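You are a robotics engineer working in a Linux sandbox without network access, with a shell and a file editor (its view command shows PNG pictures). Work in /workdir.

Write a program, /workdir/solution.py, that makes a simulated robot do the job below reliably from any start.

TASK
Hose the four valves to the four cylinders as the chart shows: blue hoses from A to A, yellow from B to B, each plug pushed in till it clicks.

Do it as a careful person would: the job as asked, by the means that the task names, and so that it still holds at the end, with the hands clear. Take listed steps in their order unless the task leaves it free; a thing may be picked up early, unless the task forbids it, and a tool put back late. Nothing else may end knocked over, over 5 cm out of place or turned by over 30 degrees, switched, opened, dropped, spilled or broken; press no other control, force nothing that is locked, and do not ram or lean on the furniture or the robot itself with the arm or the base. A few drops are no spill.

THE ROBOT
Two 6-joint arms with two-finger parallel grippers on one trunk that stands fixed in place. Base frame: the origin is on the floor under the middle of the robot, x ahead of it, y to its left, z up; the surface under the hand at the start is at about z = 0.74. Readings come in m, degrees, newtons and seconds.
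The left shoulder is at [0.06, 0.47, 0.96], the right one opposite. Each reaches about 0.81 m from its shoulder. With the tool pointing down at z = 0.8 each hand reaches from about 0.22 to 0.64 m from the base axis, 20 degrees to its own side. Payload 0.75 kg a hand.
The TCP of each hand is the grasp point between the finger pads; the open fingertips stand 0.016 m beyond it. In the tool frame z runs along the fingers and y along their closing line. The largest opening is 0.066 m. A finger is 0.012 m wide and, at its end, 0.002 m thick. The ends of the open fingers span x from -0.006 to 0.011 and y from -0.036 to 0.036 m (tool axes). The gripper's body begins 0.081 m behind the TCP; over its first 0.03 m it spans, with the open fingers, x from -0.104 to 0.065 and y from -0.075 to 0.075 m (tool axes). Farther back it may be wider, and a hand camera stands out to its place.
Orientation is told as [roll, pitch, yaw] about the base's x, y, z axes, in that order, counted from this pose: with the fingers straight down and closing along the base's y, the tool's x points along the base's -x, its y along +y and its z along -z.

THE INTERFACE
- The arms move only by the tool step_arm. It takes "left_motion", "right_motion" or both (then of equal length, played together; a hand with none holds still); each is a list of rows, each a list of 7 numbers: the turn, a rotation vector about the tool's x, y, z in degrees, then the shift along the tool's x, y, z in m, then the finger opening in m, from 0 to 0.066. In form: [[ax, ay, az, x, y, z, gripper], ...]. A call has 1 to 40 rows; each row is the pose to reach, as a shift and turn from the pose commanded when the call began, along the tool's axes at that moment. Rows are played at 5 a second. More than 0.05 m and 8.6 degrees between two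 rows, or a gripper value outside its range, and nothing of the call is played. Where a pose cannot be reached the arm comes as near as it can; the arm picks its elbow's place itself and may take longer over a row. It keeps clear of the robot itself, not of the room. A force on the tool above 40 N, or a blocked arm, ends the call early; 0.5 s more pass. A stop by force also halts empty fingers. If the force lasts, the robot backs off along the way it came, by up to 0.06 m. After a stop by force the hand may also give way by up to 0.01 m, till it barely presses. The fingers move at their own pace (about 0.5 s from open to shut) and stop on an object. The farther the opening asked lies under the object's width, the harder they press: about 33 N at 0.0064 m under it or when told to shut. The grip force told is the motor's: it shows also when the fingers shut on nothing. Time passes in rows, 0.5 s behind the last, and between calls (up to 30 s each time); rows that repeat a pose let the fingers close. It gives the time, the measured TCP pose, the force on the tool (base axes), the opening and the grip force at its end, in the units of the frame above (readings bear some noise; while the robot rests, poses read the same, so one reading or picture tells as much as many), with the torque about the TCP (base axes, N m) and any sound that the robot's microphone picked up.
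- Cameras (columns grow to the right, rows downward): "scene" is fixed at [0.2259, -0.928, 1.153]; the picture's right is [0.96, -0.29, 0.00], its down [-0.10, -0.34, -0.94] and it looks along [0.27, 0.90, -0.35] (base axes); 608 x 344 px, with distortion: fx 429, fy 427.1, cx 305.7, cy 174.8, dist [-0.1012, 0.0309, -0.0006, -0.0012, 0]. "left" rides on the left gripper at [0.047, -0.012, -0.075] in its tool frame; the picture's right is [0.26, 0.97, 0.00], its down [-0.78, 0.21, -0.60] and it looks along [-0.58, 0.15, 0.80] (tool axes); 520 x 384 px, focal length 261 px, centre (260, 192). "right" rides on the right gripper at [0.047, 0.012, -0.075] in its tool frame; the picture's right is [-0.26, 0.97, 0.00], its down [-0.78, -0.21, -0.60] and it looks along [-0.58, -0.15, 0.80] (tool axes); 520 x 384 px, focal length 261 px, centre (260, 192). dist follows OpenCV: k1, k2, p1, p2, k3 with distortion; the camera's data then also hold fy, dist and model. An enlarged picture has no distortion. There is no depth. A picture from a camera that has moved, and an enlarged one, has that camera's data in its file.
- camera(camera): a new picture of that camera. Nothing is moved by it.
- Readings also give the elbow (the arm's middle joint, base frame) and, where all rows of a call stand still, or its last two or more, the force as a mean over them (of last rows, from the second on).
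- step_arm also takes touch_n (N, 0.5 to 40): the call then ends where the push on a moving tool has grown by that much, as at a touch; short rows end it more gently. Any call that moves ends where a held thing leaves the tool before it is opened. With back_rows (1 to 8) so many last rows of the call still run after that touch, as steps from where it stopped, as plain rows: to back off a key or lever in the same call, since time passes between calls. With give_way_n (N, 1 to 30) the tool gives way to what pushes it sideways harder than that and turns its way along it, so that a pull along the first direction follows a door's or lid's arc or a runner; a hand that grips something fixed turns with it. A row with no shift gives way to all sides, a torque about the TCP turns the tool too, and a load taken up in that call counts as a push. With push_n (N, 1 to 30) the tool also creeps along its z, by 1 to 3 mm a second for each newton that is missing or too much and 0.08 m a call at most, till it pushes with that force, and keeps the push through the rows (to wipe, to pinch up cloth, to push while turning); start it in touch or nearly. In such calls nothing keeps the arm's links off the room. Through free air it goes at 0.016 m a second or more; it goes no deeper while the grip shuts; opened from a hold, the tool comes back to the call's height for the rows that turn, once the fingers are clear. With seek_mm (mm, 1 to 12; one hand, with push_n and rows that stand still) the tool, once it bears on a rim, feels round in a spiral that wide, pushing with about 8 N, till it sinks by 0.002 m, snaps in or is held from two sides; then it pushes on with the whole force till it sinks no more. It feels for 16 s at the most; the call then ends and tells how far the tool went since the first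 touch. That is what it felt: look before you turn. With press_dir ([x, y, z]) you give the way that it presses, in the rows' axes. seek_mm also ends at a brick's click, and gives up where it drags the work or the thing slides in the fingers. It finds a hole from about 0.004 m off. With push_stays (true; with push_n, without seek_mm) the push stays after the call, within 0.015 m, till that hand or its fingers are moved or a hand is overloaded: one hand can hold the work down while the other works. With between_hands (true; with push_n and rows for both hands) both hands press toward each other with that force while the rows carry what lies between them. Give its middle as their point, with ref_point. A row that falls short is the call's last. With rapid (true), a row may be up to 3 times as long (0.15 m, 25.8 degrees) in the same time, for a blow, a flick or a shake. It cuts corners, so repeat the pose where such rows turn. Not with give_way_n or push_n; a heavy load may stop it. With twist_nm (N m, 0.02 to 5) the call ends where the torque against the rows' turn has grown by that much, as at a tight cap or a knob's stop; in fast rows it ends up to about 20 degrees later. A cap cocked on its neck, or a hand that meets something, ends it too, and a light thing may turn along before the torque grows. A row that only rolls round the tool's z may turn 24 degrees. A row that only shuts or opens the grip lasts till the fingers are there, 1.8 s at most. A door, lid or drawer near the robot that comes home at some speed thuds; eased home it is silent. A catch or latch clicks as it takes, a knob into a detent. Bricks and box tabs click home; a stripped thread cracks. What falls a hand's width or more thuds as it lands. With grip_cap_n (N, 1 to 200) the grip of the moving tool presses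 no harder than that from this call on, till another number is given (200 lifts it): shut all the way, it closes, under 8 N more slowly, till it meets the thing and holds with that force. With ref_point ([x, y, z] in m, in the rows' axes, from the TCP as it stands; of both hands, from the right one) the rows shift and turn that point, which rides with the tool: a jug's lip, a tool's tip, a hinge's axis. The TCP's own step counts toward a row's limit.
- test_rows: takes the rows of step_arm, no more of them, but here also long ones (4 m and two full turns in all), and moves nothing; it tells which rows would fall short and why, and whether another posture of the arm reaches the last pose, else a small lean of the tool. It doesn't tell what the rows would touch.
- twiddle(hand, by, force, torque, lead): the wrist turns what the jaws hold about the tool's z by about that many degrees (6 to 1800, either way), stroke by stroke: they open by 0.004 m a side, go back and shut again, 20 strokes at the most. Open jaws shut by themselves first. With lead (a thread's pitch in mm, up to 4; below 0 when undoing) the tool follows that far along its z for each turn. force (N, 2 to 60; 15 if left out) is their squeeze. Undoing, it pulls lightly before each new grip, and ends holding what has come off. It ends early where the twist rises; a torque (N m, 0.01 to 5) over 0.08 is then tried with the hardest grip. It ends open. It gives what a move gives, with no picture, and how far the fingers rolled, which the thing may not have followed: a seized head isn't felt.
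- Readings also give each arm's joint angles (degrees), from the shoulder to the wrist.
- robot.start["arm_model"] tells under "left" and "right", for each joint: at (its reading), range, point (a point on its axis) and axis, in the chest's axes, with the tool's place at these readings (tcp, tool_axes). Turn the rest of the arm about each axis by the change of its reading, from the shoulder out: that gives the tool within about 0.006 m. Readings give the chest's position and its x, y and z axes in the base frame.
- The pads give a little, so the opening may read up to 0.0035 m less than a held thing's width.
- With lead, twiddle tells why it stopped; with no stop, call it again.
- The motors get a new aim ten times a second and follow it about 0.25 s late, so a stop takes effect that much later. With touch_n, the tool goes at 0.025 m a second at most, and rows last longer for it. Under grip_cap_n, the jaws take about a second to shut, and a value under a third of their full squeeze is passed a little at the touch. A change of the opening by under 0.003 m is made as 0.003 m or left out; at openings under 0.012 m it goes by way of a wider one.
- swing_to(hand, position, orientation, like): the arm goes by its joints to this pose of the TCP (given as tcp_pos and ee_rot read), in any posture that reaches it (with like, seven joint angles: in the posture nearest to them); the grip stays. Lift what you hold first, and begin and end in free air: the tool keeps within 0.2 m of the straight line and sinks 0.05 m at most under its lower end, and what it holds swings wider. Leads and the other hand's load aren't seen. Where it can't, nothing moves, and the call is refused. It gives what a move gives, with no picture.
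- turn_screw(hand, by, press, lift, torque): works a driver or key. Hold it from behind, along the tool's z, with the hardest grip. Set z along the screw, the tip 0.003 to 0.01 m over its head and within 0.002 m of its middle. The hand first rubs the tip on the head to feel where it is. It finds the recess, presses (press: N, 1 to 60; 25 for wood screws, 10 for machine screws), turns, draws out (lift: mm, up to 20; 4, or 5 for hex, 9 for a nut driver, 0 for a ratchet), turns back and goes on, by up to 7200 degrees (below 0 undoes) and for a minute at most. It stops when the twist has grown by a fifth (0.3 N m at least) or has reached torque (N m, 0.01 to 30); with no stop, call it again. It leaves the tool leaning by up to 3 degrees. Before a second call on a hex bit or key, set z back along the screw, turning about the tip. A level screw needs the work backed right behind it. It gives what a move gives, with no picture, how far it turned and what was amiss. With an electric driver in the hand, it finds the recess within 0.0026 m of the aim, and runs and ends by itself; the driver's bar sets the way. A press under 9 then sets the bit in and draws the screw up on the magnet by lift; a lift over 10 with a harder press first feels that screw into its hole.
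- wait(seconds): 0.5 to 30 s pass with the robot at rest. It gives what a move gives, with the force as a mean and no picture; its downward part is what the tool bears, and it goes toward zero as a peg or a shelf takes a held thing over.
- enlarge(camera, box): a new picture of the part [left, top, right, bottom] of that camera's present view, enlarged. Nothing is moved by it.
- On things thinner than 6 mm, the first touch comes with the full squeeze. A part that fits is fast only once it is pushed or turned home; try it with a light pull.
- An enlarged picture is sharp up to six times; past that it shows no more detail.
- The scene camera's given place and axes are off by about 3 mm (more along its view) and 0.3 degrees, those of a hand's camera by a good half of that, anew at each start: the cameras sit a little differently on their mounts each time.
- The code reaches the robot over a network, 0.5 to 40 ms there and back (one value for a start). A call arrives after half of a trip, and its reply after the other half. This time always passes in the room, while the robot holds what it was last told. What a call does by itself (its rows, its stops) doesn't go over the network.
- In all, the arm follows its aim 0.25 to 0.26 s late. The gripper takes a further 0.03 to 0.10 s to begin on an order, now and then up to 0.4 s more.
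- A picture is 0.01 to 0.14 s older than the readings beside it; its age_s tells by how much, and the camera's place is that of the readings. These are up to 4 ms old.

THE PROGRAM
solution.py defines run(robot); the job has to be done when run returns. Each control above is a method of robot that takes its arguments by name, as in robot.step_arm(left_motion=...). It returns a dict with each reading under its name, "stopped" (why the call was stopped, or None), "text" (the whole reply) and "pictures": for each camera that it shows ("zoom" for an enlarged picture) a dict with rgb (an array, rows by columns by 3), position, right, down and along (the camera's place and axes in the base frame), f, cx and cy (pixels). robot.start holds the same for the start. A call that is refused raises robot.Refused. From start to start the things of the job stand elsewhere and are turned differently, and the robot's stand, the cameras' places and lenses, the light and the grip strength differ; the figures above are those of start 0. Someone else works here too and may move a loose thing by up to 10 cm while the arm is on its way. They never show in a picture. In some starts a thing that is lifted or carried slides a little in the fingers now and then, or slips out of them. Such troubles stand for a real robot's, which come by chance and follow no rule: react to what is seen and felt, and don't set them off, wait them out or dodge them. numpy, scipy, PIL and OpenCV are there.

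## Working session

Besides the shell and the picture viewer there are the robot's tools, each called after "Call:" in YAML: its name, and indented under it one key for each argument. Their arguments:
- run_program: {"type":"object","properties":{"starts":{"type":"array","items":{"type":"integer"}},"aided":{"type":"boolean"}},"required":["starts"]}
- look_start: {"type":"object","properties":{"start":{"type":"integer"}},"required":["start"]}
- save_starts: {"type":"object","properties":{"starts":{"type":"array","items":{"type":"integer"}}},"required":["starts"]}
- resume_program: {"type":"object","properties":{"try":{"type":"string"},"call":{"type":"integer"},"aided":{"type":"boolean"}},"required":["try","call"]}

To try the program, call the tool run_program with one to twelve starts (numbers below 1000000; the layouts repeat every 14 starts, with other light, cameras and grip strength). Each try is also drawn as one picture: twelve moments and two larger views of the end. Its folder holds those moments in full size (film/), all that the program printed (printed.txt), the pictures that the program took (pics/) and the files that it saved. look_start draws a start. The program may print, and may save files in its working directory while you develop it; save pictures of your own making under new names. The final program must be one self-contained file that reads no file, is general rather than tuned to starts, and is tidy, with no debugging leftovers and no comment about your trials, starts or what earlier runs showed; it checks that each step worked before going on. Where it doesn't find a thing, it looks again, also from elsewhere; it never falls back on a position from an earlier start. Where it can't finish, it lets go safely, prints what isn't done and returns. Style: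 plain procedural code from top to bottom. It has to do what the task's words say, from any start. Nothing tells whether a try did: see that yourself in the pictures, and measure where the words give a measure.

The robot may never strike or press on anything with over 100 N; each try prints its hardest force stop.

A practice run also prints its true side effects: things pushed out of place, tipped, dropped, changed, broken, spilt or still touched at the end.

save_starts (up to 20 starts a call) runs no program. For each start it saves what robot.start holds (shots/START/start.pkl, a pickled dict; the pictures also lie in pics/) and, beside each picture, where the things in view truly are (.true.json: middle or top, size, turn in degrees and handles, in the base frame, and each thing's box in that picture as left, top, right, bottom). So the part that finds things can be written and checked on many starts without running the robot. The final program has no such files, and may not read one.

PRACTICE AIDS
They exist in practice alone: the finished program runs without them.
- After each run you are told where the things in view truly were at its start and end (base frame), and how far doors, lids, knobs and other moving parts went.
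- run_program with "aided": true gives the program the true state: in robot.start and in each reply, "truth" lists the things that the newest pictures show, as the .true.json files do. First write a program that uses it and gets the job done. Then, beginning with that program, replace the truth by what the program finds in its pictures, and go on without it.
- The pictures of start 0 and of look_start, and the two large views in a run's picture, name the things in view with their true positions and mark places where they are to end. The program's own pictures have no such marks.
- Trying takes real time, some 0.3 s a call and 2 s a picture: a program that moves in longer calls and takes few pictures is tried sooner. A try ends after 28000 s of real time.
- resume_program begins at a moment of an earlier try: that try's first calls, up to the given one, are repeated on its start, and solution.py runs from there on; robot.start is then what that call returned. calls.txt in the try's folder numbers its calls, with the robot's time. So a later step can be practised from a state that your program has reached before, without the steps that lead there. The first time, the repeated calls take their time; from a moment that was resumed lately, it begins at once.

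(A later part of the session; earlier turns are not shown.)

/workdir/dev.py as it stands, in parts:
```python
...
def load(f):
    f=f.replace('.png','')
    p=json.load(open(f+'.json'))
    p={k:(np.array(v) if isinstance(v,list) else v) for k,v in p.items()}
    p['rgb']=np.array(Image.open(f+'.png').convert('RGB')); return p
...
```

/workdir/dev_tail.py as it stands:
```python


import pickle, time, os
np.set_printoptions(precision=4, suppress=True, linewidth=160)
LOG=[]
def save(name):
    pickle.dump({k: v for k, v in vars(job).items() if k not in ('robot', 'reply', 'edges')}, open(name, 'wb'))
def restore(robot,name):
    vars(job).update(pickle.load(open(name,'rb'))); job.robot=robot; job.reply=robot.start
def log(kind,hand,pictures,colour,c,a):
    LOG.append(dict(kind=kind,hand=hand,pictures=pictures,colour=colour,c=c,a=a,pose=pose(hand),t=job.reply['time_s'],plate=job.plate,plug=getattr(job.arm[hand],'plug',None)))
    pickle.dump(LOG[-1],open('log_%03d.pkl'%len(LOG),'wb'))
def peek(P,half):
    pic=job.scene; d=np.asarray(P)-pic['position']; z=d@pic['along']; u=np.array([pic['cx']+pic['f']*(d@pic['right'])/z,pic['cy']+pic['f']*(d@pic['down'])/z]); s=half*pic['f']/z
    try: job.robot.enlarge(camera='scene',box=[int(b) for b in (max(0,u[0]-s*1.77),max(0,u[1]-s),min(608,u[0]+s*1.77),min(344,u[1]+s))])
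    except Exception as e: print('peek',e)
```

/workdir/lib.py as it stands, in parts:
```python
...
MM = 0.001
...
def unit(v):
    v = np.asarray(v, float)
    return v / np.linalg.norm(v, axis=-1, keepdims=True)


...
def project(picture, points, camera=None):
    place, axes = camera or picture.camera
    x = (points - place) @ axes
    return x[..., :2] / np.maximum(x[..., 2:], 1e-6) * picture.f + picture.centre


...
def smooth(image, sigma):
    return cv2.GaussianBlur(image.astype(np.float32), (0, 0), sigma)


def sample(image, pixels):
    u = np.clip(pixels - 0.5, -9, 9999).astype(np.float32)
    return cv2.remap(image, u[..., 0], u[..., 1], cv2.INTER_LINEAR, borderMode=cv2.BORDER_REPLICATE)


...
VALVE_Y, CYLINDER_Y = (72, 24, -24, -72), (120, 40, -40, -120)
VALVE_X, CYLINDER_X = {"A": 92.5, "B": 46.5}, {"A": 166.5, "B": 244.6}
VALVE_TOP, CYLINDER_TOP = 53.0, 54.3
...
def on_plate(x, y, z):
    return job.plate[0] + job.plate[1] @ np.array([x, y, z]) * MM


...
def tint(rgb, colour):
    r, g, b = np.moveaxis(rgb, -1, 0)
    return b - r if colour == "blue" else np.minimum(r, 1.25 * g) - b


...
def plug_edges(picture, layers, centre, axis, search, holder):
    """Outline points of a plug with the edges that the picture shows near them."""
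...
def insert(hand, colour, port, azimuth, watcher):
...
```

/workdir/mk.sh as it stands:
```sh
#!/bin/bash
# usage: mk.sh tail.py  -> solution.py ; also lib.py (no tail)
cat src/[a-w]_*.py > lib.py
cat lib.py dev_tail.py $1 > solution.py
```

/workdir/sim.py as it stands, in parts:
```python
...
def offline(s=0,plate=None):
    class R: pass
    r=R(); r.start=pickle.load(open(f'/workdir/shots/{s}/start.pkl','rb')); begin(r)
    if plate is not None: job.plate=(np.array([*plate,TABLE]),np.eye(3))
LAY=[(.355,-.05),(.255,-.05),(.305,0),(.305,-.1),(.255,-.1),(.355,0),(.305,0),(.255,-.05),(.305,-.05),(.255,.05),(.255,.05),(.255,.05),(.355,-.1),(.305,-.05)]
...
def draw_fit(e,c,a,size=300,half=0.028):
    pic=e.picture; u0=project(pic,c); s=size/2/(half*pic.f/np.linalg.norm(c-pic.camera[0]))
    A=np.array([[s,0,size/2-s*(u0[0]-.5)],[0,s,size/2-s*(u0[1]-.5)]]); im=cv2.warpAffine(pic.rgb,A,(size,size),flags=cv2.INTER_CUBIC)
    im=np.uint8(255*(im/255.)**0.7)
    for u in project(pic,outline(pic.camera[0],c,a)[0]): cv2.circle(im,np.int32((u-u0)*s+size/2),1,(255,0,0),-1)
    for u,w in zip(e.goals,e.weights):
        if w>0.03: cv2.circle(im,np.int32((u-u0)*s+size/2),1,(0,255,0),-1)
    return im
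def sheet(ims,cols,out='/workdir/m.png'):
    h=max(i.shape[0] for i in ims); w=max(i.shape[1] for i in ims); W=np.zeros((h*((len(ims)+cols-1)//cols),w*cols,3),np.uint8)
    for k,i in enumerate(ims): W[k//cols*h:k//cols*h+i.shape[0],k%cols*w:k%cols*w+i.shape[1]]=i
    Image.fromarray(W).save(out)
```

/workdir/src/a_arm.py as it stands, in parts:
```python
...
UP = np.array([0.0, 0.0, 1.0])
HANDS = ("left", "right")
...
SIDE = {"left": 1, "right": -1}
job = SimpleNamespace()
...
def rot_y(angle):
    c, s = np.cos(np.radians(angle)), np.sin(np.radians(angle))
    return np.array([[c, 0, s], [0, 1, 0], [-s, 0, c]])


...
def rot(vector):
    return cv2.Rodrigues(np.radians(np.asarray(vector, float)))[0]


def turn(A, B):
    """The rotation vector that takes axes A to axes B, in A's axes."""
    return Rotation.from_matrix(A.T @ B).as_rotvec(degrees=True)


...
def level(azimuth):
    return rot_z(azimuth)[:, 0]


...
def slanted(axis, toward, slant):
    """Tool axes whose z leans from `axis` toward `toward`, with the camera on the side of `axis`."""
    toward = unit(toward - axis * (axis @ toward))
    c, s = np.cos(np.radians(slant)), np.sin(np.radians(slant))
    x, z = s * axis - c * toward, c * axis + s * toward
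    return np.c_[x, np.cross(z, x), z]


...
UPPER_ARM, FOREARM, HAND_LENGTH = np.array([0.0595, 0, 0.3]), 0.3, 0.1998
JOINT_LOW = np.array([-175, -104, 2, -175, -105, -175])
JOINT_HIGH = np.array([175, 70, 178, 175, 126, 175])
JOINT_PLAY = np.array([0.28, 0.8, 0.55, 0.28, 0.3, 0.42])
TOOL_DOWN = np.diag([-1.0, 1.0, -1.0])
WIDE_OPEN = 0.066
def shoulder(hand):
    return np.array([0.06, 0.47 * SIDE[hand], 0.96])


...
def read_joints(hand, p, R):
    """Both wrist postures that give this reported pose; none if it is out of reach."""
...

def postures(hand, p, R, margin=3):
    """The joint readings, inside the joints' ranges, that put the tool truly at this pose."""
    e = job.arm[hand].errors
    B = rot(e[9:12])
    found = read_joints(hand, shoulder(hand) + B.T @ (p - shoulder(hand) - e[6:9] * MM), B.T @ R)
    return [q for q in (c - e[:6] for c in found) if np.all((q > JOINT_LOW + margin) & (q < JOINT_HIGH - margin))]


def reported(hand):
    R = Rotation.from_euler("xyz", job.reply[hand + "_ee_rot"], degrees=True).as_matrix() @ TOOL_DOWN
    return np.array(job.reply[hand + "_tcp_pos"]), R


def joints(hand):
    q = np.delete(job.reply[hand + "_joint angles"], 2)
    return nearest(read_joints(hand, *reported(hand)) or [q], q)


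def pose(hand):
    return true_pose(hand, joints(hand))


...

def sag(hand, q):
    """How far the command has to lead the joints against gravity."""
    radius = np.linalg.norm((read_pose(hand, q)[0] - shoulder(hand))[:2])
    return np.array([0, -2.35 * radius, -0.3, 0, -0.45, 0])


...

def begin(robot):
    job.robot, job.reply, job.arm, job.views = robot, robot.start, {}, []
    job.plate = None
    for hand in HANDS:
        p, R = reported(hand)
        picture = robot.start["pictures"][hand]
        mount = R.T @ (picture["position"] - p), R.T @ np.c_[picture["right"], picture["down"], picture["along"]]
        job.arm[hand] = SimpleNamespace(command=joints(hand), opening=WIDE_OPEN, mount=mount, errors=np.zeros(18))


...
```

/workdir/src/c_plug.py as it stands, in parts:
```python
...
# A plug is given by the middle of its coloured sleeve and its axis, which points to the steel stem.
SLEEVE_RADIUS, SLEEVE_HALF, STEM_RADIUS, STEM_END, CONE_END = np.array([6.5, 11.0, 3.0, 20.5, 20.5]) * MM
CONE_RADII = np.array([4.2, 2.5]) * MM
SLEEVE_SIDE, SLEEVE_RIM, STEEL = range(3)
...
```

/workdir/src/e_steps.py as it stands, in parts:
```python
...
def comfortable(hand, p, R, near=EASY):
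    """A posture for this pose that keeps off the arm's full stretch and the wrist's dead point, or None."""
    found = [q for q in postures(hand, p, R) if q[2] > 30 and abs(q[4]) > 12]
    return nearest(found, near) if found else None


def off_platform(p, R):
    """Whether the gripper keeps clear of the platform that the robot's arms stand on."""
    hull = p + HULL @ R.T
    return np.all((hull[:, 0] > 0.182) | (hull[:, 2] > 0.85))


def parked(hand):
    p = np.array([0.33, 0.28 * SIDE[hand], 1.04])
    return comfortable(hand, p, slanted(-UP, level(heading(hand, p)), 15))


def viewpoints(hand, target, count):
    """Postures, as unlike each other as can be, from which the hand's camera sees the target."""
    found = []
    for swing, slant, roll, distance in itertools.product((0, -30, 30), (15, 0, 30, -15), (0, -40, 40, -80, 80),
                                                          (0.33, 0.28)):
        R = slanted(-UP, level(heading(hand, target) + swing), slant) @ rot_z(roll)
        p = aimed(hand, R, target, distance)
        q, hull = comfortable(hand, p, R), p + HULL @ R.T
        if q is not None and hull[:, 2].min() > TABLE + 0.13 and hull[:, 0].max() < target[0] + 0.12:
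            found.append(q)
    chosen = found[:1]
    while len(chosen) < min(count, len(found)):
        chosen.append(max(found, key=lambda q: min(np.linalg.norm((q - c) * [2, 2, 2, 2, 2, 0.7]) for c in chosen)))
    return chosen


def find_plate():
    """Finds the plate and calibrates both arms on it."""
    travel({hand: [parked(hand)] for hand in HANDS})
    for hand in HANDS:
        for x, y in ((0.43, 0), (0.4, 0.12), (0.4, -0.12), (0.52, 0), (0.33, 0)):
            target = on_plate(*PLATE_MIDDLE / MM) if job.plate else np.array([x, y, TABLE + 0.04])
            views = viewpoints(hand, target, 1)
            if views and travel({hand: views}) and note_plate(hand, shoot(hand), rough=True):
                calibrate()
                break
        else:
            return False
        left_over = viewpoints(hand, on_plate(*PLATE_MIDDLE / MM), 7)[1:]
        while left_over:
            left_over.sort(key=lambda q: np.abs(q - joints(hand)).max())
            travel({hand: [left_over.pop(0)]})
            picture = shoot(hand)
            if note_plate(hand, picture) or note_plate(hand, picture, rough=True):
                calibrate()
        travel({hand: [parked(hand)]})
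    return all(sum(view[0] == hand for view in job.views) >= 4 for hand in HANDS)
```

View /workdir/m.png

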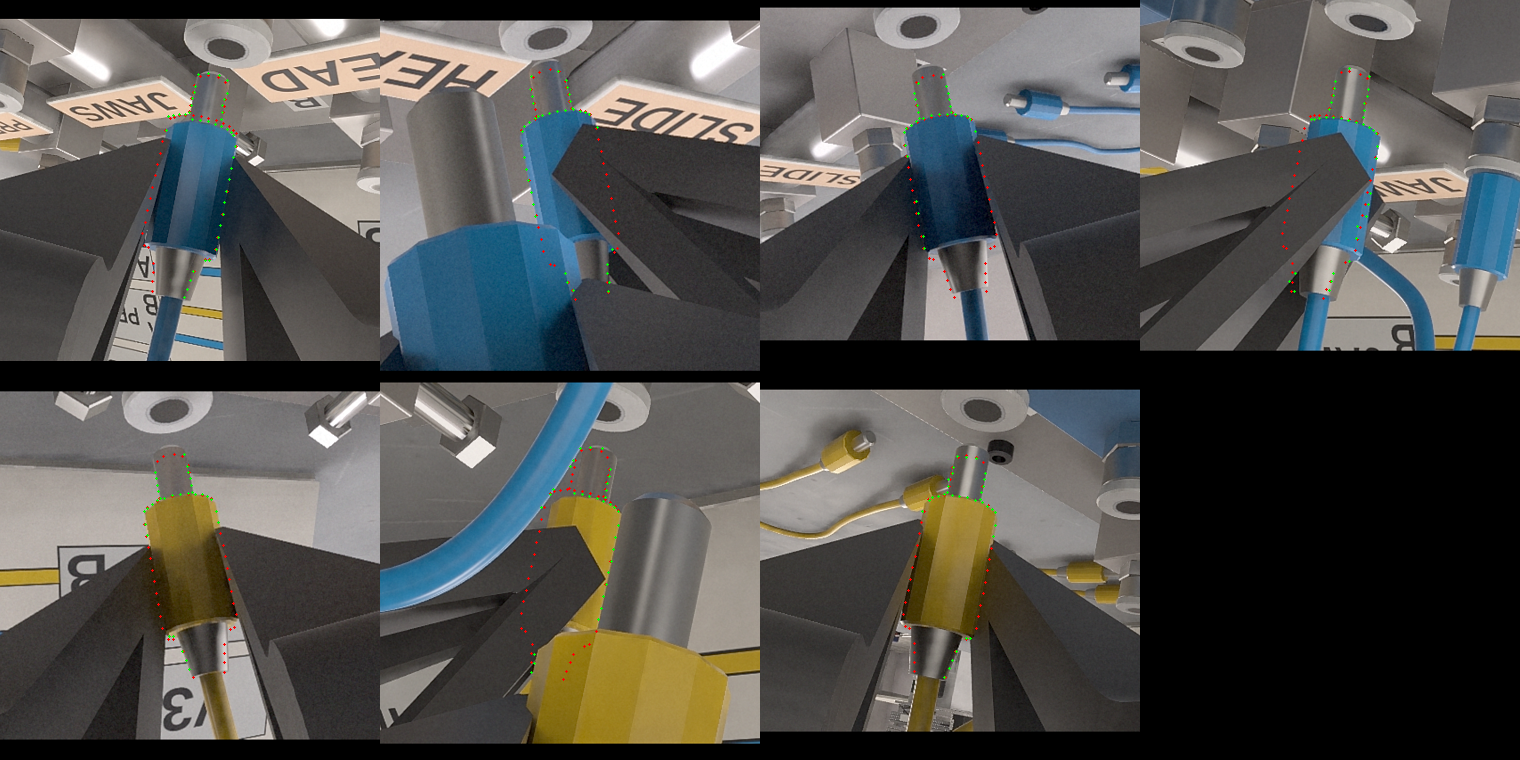

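```bash
cd /workdir && python3 - <<'E'
import json,glob
T=json.load(open(glob.glob('shots/0/**/*left*.true.json',recursive=True)[0]))
T=T if isinstance(T,list) else list(T.values())[0]
for t in T[:14]: print(t)
E
cat > t.py <<'E'
from sim import *
import glob
ims=[]
for f in sorted(glob.glob('runs/014_start13/log_*.pkl')):
    L=pickle.load(open(f,'rb')); print(f,L['kind'],L['hand'],len(L['pictures']),L['c'])
    if L['kind'] in('pick','in') or (L['kind']=='hang' and np.linalg.norm(L['c']-L['pictures'][0].camera[0])<0.14):
        for pic in L['pictures'][:1]:
            rgb=smooth(pic.rgb,.8); layer=np.dstack([tint(rgb,L['colour']),rgb.mean(2),rgb.max(2)])
            e=plug_edges(pic,layer,L['c'],L['a'],0.5*MM,None); ims.append(draw_fit(e,L['c'],L['a'],380,0.03))
sheet(ims,4)
E
python3 t.py
```

```text
runs/014_start13/log_001.pkl pick left 1 [0.2865 0.1433 0.7461]
runs/014_start13/log_002.pkl hang right 1 [0.3369 0.1048 0.9276]
runs/014_start13/log_003.pkl hang right 1 [0.335  0.0978 0.9275]
runs/014_start13/log_004.pkl hang right 1 [0.3348 0.0969 0.9274]
runs/014_start13/log_005.pkl hang right 1 [0.3337 0.0934 0.9287]
runs/014_start13/log_006.pkl held left 2 [ 0.4731 -0.0163  0.8222]
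runs/014_start13/log_007.pkl in left 2 [ 0.4736 -0.0176  0.8032]
runs/014_start13/log_008.pkl held right 2 [0.3976 0.0178 0.8261]
runs/014_start13/log_009.pkl in right 2 [0.3962 0.016  0.8101]
runs/014_start13/log_010.pkl pick right 1 [ 0.2947 -0.2521  0.7463]
runs/014_start13/log_011.pkl hang left 1 [ 0.3465 -0.0946  0.9071]
runs/014_start13/log_012.pkl hang left 1 [ 0.3452 -0.0883  0.9067]
runs/014_start13/log_013.pkl hang left 1 [ 0.3452 -0.0872  0.9064]
runs/014_start13/log_014.pkl hang left 1 [ 0.3436 -0.0849  0.9084]
runs/014_start13/log_015.pkl held right 2 [ 0.5528 -0.0968  0.8235]
runs/014_start13/log_016.pkl in right 2 [ 0.5523 -0.0967  0.8172]
runs/014_start13/log_017.pkl held left 2 [ 0.3522 -0.1264  0.8242]
runs/014_start13/log_018.pkl in left 2 [ 0.3536 -0.1288  0.8086]Traceback (most recent call last):
  File "<stdin>", line 4, in <module>
TypeError: 'float' object is not subscriptable
```

View /workdir/m.png

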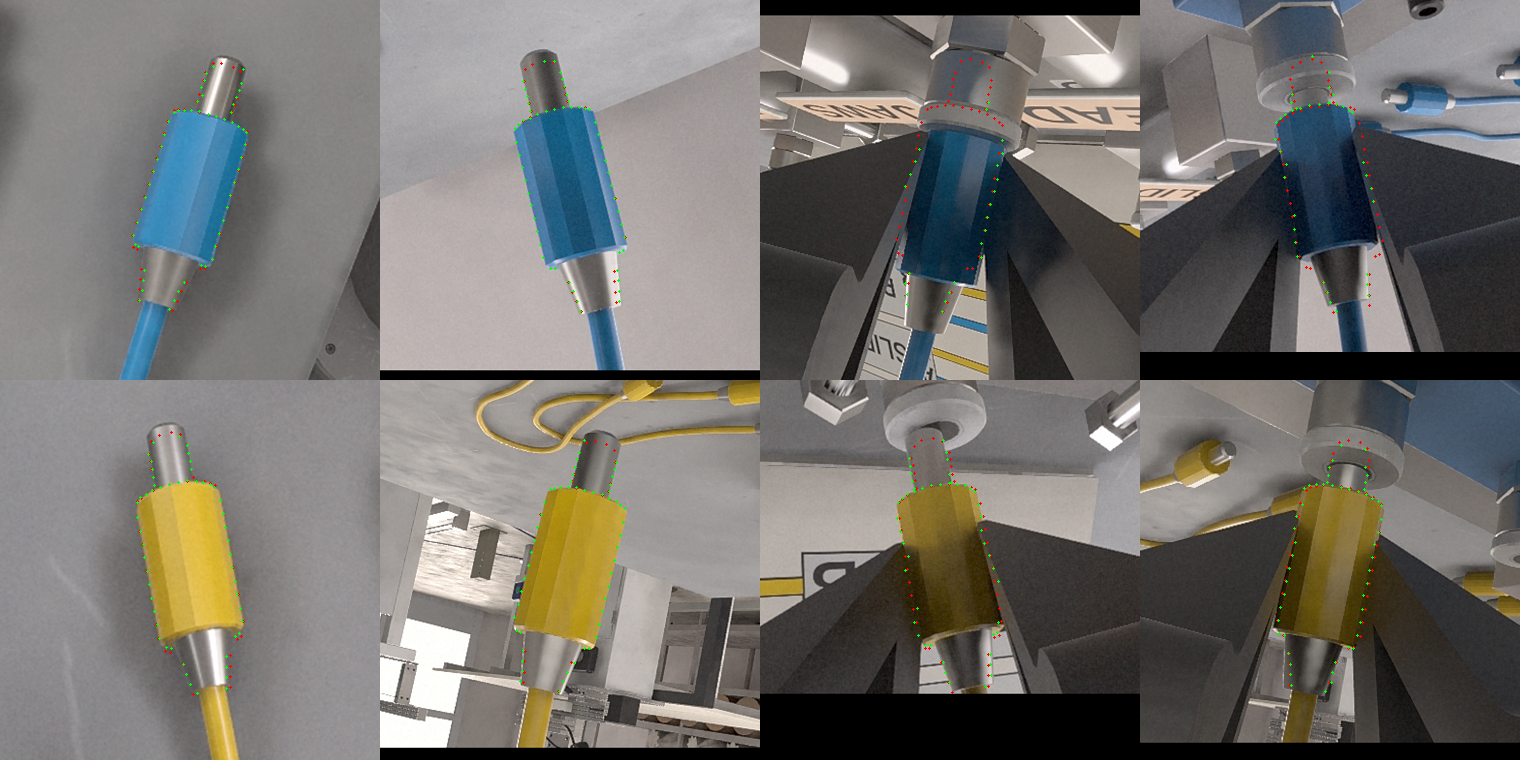

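```bash
cd /workdir && python3 - <<'E'
import json,glob
f=glob.glob('shots/0/**/*left*.true.json',recursive=True)[0]
T=json.load(open(f))
print(str(T)[:1800])
E
cat > t.py <<'E'
from sim import *
import glob
ims=[]
for n in (1,10,5,14):
    L=pickle.load(open('runs/014_start13/log_%03d.pkl'%n,'rb')); pic=L['pictures'][0]; c,a=L['c'],L['a']
    eye=pic.camera[0]; front=unit(eye-c-a*((eye-c)@a)); across=np.cross(a,front)
    s,t=np.meshgrid(np.arange(-26,26,1/28)*MM,np.arange(-8,8,1/28)*MM)
    im=sample(pic.rgb,project(pic,c+s[...,None]*a+t[...,None]*across)).copy()
    for k in range(-26,27): cv2.line(im,((k+26)*28,214),((k+26)*28,234 if k%5 else 250),(255,0,0),1)
    for k in range(-7,8): cv2.line(im,(0,(k+8)*28),(1456,(k+8)*28),(255,0,0),1) if abs(k) in (2,3,4) else None
    print(n,np.degrees(np.arcsin(unit(eye-c)@a)),np.linalg.norm(eye-c),a)
    ims.append(im)
sheet(ims[:3],1)
E
python3 t.py
```

```text
{'time_s': 0.0, 'things': [{'name': 'blue air hose', 'centre': [0.386, 0.311, 0.743], 'corners': [[0.406, 0.23, 0.746], [0.403, 0.373, 0.742], [0.364, 0.369, 0.742], [0.362, 0.231, 0.746]], 'top_z': 0.746, 'box': [313, 128, 396, 167]}, {'name': 'blue hose plug', 'centre': [0.362, 0.211, 0.746], 'size': [0.013, 0.013, 0.041], 'yaw': 5.0, 'tilt': 90, 'foot_top_z': [0.74, 0.753], 'box': [300, 120, 325, 131]}, {'name': 'blue hose plug', 'centre': [0.406, 0.211, 0.746], 'size': [0.013, 0.013, 0.041], 'yaw': 13.0, 'tilt': 90, 'foot_top_z': [0.74, 0.753], 'box': [291, 143, 314, 154]}, {'name': 'blue air hose', 'centre': [0.473, 0.282, 0.743], 'corners': [[0.496, 0.343, 0.742], [0.458, 0.342, 0.742], [0.443, 0.205, 0.746], [0.487, 0.2, 0.746]], 'top_z': 0.746, 'box': [283, 165, 346, 204]}, {'name': 'blue hose plug', 'centre': [0.441, 0.186, 0.746], 'size': [0.013, 0.013, 0.041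], 'yaw': 0.0, 'tilt': 90, 'foot_top_z': [0.74, 0.753], 'box': [271, 157, 293, 167]}, {'name': 'blue hose plug', 'centre': [0.484, 0.181, 0.746], 'size': [0.013, 0.013, 0.041], 'yaw': 8.0, 'tilt': 90, 'foot_top_z': [0.74, 0.753], 'box': [262, 176, 283, 186]}, {'name': 'blue air hose', 'centre': [0.578, 0.277, 0.744], 'corners': [[0.607, 0.335, 0.747], [0.568, 0.337, 0.743], [0.54, 0.202, 0.746], [0.582, 0.195, 0.746]], 'top_z': 0.747, 'box': [266, 205, 331, 241]}, {'name': 'blue hose plug', 'centre': [0.536, 0.183, 0.746], 'size': [0.013, 0.013, 0.041], 'yaw': 169.0, 'tilt': 90, 'foot_top_z': [0.739, 0.754], 'box': [256, 197, 276, 207]}, {'name': 'blue hose plug', 'centre': [0.577, 0.176, 0.746], 'size': [0.013, 0.013, 0.041], 'yaw': 167.0, 'tilt': 90, 'foot_top_z': [0.739, 0.754], 'box': [248, 211, 266, 221]}, {'name': 'blue air hose', 'centre': [0.631, 0.24, 0.744], 'corners': [[0.66, 0.166, 0.746], [0.6
1 -9.215907098023061 0.1527159850405214 [ 0.1041 -0.9946 -0.0025]
10 -17.37616727162461 0.1458233266679354 [ 0.0456  0.9988 -0.017 ]
5 -13.616193499905554 0.12111258845268726 [ 0.0515 -0.0055 -0.9987]
14 -13.078549554560455 0.12433735939077296 [ 0.0527 -0.0049 -0.9986]
```

View /workdir/m.png

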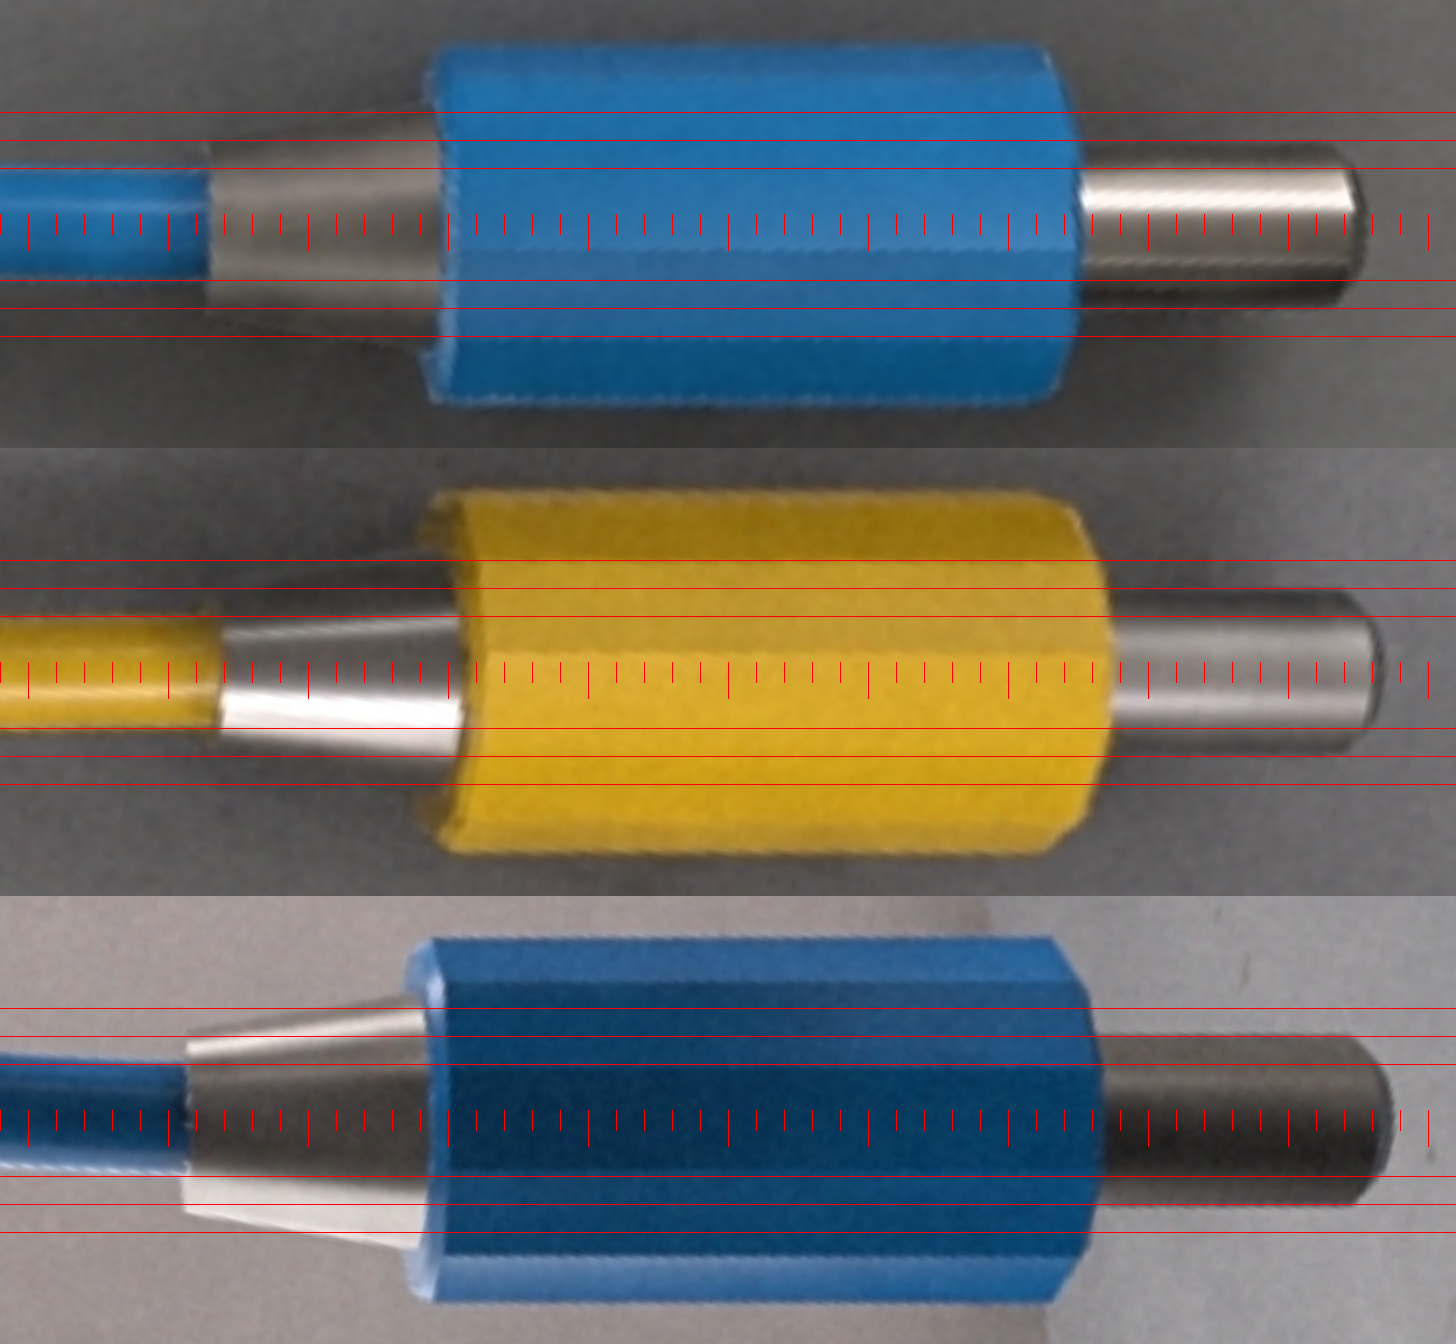

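```bash
cd /workdir
python3 - <<'E'
s=open('src/a_arm.py').read()
a=s.index('def sag(hand, q):'); b=s.index('def begin(robot):')
new='''def jacobian(hand, q):
    """The tool's shift and turn for a radian of each joint."""
    p, R = read_pose(hand, q)
    moved = [read_pose(hand, q + np.degrees(d)) for d in 1e-5 * np.eye(6)]
    return np.array([np.r_[a - p, cv2.Rodrigues(A @ R.T - np.eye(3) + np.eye(3))[0][:, 0]] for a, A in moved]).T / 1e-5


def lead(hand, q, way=0):
    """How far the command has to lead the joints against gravity, and against friction when they turn that way."""
    lever = jacobian(hand, q)[2]
    return JOINT_SAG * lever + way * (JOINT_PLAY + [0, 1.17 * abs(lever[1]), 0, 0, 0, 0])


# ---------------------------------------------------------------- motion

def play(paths, **options):
    """Plays lists of commanded joint angles, one list for each moving hand; False if it is stopped."""
    length = max(len(path) for path in paths.values())
    for first in range(0, length, 40):
        motions = {}
        for hand, path in paths.items():
            arm, path = job.arm[hand], (list(path) + [path[-1]] * length)[first:min(first + 40, length)]
            p0, R0 = read_pose(hand, arm.command)
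            motions[hand + "_motion"] = [np.r_[turn(R0, R), R0.T @ (p - p0), arm.opening].tolist()
                                         for p, R in (read_pose(hand, q) for q in path)]
            arm.command = path[-1]
        job.reply = job.robot.step_arm(**motions, **options)
        note('play', {h: job.arm[h].command for h in paths})  #DEV
        if job.reply["stopped"]:
            print('STOP', job.reply['time_s'], job.reply["stopped"])  #DEV
            for hand in paths:
                job.arm[hand].command = joints(hand)
            return False
    for hand in paths:  #DEV
        if np.abs(job.arm[hand].command - joints(hand)).max() > 15: print('BRANCH', hand, job.arm[hand].command, joints(hand))  #DEV
    return True


def swing(hand, q):
    """Goes to a posture by a move that also makes the commanded pose known."""
    command = q + lead(hand, q)
    p, R = read_pose(hand, command)
    angles = Rotation.from_matrix(R @ TOOL_DOWN).as_euler("xyz", degrees=True)
    job.reply = job.robot.swing_to(hand=hand, position=p.tolist(), orientation=angles.tolist(),
                                   like=np.insert(command, 2, 0).tolist())
    job.arm[hand].command = joints(hand) if job.reply["stopped"] else command


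def rows_needed(hand, start, end, step):
    poses = [read_pose(hand, q) for q in np.linspace(start, end, 7)]
    longest = max(max(np.linalg.norm(b[0] - a[0]) / step, np.linalg.norm(turn(a[1], b[1])) / 7.5)
                  for a, b in zip(poses, poses[1:]))
    return int(max(6 * longest, np.abs(end - start).max() / 10)) + 1


def travel(routes, step=0.035):
    """Moves one or both arms through lists of postures, leg by leg in step with each other."""
    paths = {hand: [job.arm[hand].command] for hand in routes}
    for leg in range(max(len(route) for route in routes.values())):
        ends = {hand: route[min(leg, len(route) - 1)] for hand, route in routes.items()}
        ends = {hand: q + lead(hand, q) for hand, q in ends.items()}
        count = max(rows_needed(hand, paths[hand][-1], ends[hand], step) for hand in routes)
        for hand, path in paths.items():
            path.extend(np.linspace(path[-1], ends[hand], count + 1)[1:])
            job.arm[hand].bias = np.zeros(6)
    return play({hand: path[1:] + path[-1:] for hand, path in paths.items()})


def follow(hand, route, step=0.008):
    """Moves an arm closely through postures, making up for each joint's friction."""
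    arm, last = job.arm[hand], joints(hand)
    path = [arm.command]
    for goal in route:
        arm.way = np.where(np.abs(goal - last) > 0.02, np.sign(goal - last), arm.way)
        for q in np.linspace(last, goal, rows_needed(hand, last, goal, step) + 1)[1:]:
            end = q + lead(hand, q, arm.way) + arm.bias
            path.extend(np.linspace(path[-1], end, rows_needed(hand, path[-1], end, 0.03) + 1)[1:])
        last = goal
    return play({hand: path[1:] + path[-1:]})


def settle(hand, p, R, along, tolerance=0.001, tries=3):
    """Comes to a true pose from one side of each joint's play, again if it misses; gives the miss."""
    goal = posture(hand, p, R)
    run_up = goal - 0.4 * np.where(posture(hand, p - 0.005 * along, R) <= goal, 1, -1)
    for _ in range(tries):
        arrived = follow(hand, [run_up, (run_up + goal) / 2, goal], 0.012)
        miss = pose(hand)[0] - p
        job.arm[hand].bias += np.clip(goal - joints(hand), -1, 1)
        note('settle', hand, miss * 1000, joints(hand) - goal)  #DEV
        if not arrived or np.linalg.norm(miss) < tolerance:
            break
    return miss


def glide(hand, p, R, step=0.008):
    """Goes in a straight line to a true pose."""
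    start, axes = pose(hand)
    count = int(np.linalg.norm(p - start) / step) + 1
    return follow(hand, [posture(hand, start + k * (p - start), axes @ rot(k * turn(axes, R)))
                         for k in np.arange(1, count + 1) / count], 1.5 * step)


def grip(hand, width):
    job.arm[hand].opening = width
    play({hand: [job.arm[hand].command] * 3})


'''
new=new.replace('cv2.Rodrigues(A @ R.T - np.eye(3) + np.eye(3))[0][:, 0]','(A @ R.T)[[2, 0, 1], [1, 2, 0]]')
s=s[:a]+new+s[b:]
s=s.replace('''JOINT_PLAY = np.array([0.28, 0.8, 0.55, 0.28, 0.3, 0.42])
''','''JOINT_PLAY = np.array([0.22, 0.1, 0.5, 0.17, 0.17, 0.23])
JOINT_SAG = np.array([0, 2.4, 1.4, 3.8, 2.1, 0])  # degrees for a metre of lever
JOINT_STIFFNESS = np.array([43, 265, 227, 78, 45, 10.4])  # N m for a radian
''').replace('JOINT_LOW = np.array([-175, -104, 2, -175, -105, -175])','JOINT_LOW = np.array([-175, -104, 2, -175, 0, -175])')
a=s.index('def postures(hand'); b=s.index('def reported(hand)')
s=s[:a]+'''def posture(hand, p, R):
    """The joint readings, with the wrist bent the usual way, that put the tool truly at this pose; or None."""
    e = job.arm[hand].errors
    B = rot(e[9:12])
    found = read_joints(hand, shoulder(hand) + B.T @ (p - shoulder(hand) - e[6:9] * MM), B.T @ R)
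    return found[0] - e[:6] if found else None


def ease(q):
    """By how many degrees a posture keeps off the joints' ends, the full stretch and the wrist's dead point."""
    return -np.inf if q is None else min((q - JOINT_LOW).min(), (JOINT_HIGH - q).min())


'''+s[b:]
s=s.replace('JOINT_LOW = np.array([-175, -104, 2, -175, 0, -175])','JOINT_LOW = np.array([-170, -100, 25, -170, 12, -170])').replace('JOINT_HIGH = np.array([175, 70, 178, 175, 126, 175])','JOINT_HIGH = np.array([170, 68, 172, 170, 122, 170])')
s=s.replace('''        job.arm[hand] = SimpleNamespace(command=joints(hand), opening=WIDE_OPEN, mount=mount, errors=np.zeros(18))''','''        job.arm[hand] = SimpleNamespace(command=joints(hand), opening=WIDE_OPEN, mount=mount, errors=np.zeros(18),
                                        way=np.zeros(6), bias=np.zeros(6), plug=None)''')
open('src/a_arm.py','w').write(s)

s=open('src/e_steps.py').read()
a=s.index('EASY = '); b=s.index('def off_platform')
s=s[:a]+'\n\n'+s[b:]
s=s.replace('return comfortable(hand, p, slanted','return posture(hand, p, slanted').replace('q, hull = comfortable(hand, p, R), p','q, hull = posture(hand, p, R), p').replace('if q is not None and hull','if ease(q) > 5 and hull')
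s=s.replace('''    travel({hand: [parked(hand)] for hand in HANDS})
    for hand in HANDS:
''','''    for hand in HANDS:
        swing(hand, parked(hand))
    for hand in HANDS:
''')
open('src/e_steps.py','w').write(s)

s=open('src/c_plug.py').read()
s=s.replace('np.array([6.5, 11.0, 3.0, 20.5, 20.5]) * MM','np.array([6.4, 11.0, 3.0, 22.0, 19.0]) * MM').replace('np.array([4.2, 2.5]) * MM','np.array([4.5, 3.0]) * MM')
open('src/c_plug.py','w').write(s)
E
cat >> dev_tail.py <<'E'
NOTES=[]
def note(kind,*a):
    r=job.reply
    NOTES.append((kind,r['time_s'],a,{h:(joints(h),r[h+'_force'],r[h+'_moment'],r[h+'_opening'],r[h+'_finger_force']) for h in HANDS},r.get('heard')))
def dump(): pickle.dump(NOTES,open('notes.pkl','wb'))
E
./mk.sh tail.py; cat > t.py <<'E'
from sim import *
offline(0); np.set_printoptions(precision=3)
q=np.array([27,34,89,-54,31,62.]); print(jacobian('left',q)); print(lead('left',q),lead('left',q,1))
for s in (4,0,9,12):
    offline(s,LAY[s]); print(LAY[s])
    ports={f'{i+1}{k}':on_plate(VALVE_X[k],VALVE_Y[i],VALVE_TOP) for i in range(4) for k in 'AB'}
    ports.update({f'{n}{k}':on_plate(CYLINDER_X[k],CYLINDER_Y[i],CYLINDER_TOP) for i,n in enumerate('SHJP') for k in 'AB'})
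    for n,P in ports.items():
        line=n
        for h in HANDS:
            line+=' | '
            for az in range(-120,121,5):
                if not -120<=az*SIDE[h]<=20: continue
                R=slanted(-UP,level(az),48); c=np.array([7,0,16])*MM-5*MM*rot_y(48)[:,2]
                e=min(ease(posture(h,P+dz*UP-R@c,R)) for dz in (0.011,0.06)); ok=off_platform(P+0.011*UP-R@c,R)
                line+='.' if e<0 else ('x' if not ok else str(min(9,int(e/2))))
        print(line)
E
python3 t.py
```

```text
[[-0.189 -0.082 -0.274 -0.068 -0.063  0.   ]
 [-0.554  0.042  0.14  -0.033  0.188  0.   ]
 [ 0.    -0.579 -0.362 -0.07  -0.028  0.   ]
 [-0.     0.454  0.454 -0.747  0.659 -0.683]
 [-0.     0.891  0.891  0.381  0.324 -0.12 ]
 [-1.     0.     0.     0.545  0.678  0.721]]
[ 0.    -1.391 -0.507 -0.265 -0.06   0.   ] [ 0.22  -0.613 -0.007 -0.095  0.11   0.23 ]
(0.255, -0.1)
1A | 9999998631.....13689999998753 | 99999999997520....03579999999
1B | 999998642.....135899999999865 | 999999999997520....1368999999
2A | 6789997520....0257999876430.. | 99999999986420...135799999999
2B | 999998530.....1469999987542.. | 999999999986420..013579999999
3A | 1346788530....247876531...... | 9999999997531...1357999999999
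3B | 567898520....03589876431..... | 99999999998641...146799999999
4A | ...0234553112355431.......... | 999999998642...03579999999999
4B | .124566420.013665431......... | 9999999997530....246899999999
SA | 789999997531.....246999999986 | 1356899998530.....24799998764
SB | .024678998631.....14799986532 | ..0245678641....1368876431...
HA | 02467899641.....2479986542... | 999999997530.....246999999999
HB | .....0245664200024665420..... | 67999997520.....2479999986531
JA | .....023454222354321......... | 99999997531....13589999999999
JB | ............................. | 9999997520....035799999999876
PA | ............................. | 9999997532...2357999999999999
PB | ............................. | 99998641....02469999999999998
(0.355, -0.05)
1A | 567999999641.....135899999875 | .13568999752.....035899876531
1B | 899999997520....0257999999987 | 2467899998631.....13689999876
2A | 034678998530....025799876531. | 578999998530.....146999999865
2B | 57899998631.....1468999987531 | 7999999997520....025799999999
3A | ...235678530...0257765420.... | 99999998641.....1368999999997
3B | 13567898530....03589876430... | 999999998631.....246999999999
4A | ......134453223454320........ | 99999997520....13579999999999
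4B | ...134566310.013665431....... | 999999997420...02468999999999
SA | .1356799998530.....1469999876 | .......023454223444320.......
SB | ......0245677420...146765431. | .............................
HA | ....1345777420...136876542... | .0246789742.....2479876420...
HB | ..........012344443321....... | .....023454222454321.........
JA | .........12233333220......... | 7999998531.....14689999876420
JB | ............................. | 1356787520...0257876531......
PA | ............................. | 999997530....0257999999998764
PB | ............................. | 89998631.....146999986531....
(0.255, 0.05)
1A | 9999999997531...1357999999999 | ......245678742....0258876431
1B | 999999997541...24689999999999 | .....13567898530....025898765
2A | 999999997520...02468999999999 | ..1356799997520....0257999876
2B | 999999975310..024689999999999 | .02467899999641.....035899999
3A | 99999997530....02579999999999 | 45789999998631.....1368999999
3B | 9999998631....025799999999999 | 568999999998531.....246899999
4A | 9999998641.....13689999999764 | 99999999997520....03579999999
4B | 999999642.....135899999999875 | 999999999997520....1358999999
SA | 999999999997531...12469999999 | ............011222210........
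SB | 789999999998642.....136899999 | .............................
HA | 9999999998531....024799999999 | .....135678641....146876431..
HB | 35689999998531.....1468999999 | ........12345322354321.......
JA | 689999997520....0247999999875 | 3567999997520.....24799999865
JB | ..13567898631.....25799876420 | ..2356788631....1368876532...
PA | .1356789641....02579875420... | 999999997530....0257999999999
PB | ......13456421013555421...... | 78999997420....02579999987542
(0.355, -0.1)
1A | 024678998530....025799876430. | 678999997530.....246999999865
1B | 57899998631.....1469999986531 | 8999999997520....025799999999
2A | ...135678530...025876532..... | 99999998641.....1368999999998
2B | 13467898530....03689876420... | 999999998631....0247999999999
3A | ......123453223444310........ | 99999997520....13589999999999
3B | ...134566410.014665431....... | 999999997420...02468999999999
4A | ............................. | 9999998531....135799999999999
4B | .......1223333221............ | 999999975320..134689999999999
SA | ...1356789742.....1469986542. | ...024567641...024776532.....
SB | ........02345532123554320.... | ........1223333210...........
HA | .......1345532113554320...... | 5679999742.....0358999876420.
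HB | ............................. | ..134667420..024765431.......
JA | ............................. | 999998641.....135899999998653
JB | ............................. | 67899742.....03689987542.....
PA | ............................. | 99998531....02479999999999876
PB | ............................. | 9998631.....13689999976530...
```

```bash
cd /workdir && cat > t.py <<'E'
from sim import *
ims=[]
for n,(x,y,z) in ((6,(166.5,40,54.3)),(8,(92.5,72,53)),(15,(244.6,-40,54.3)),(17,(46.5,-72,53))):
    L=pickle.load(open('runs/014_start13/log_%03d.pkl'%n,'rb')); pic=L['pictures'][0]; job.plate=L['plate']; P=on_plate(x,y,z)
    u0=project(pic,P); s=5; size=700
    A=np.array([[s,0,size/2-s*(u0[0]-.5)],[0,s,size/3-s*(u0[1]-.5)]]); im=cv2.warpAffine(pic.rgb,A,(size,int(size*.7)),flags=cv2.INTER_CUBIC)
    for r,dz in ((8.1,0),(3.4,0),(8.1,-2.5)):
        for a in range(0,360,10):
            u=project(pic,P+r*MM*level(a)+dz*MM*UP); cv2.circle(im,np.int32((u-u0)*s+[size/2,size/3]),2,(255,0,0),-1)
    print(pic.camera[0]-P,pic.f); ims.append(im)
sheet(ims,2)
E
python3 t.py
```

```text
[-0.0725  0.0658  0.0532] 642.1
[-0.0627 -0.0656  0.0581] 599.8
[-0.0804 -0.0468  0.0576] 610.8
[-0.0521  0.0779  0.0575] 618.4
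```

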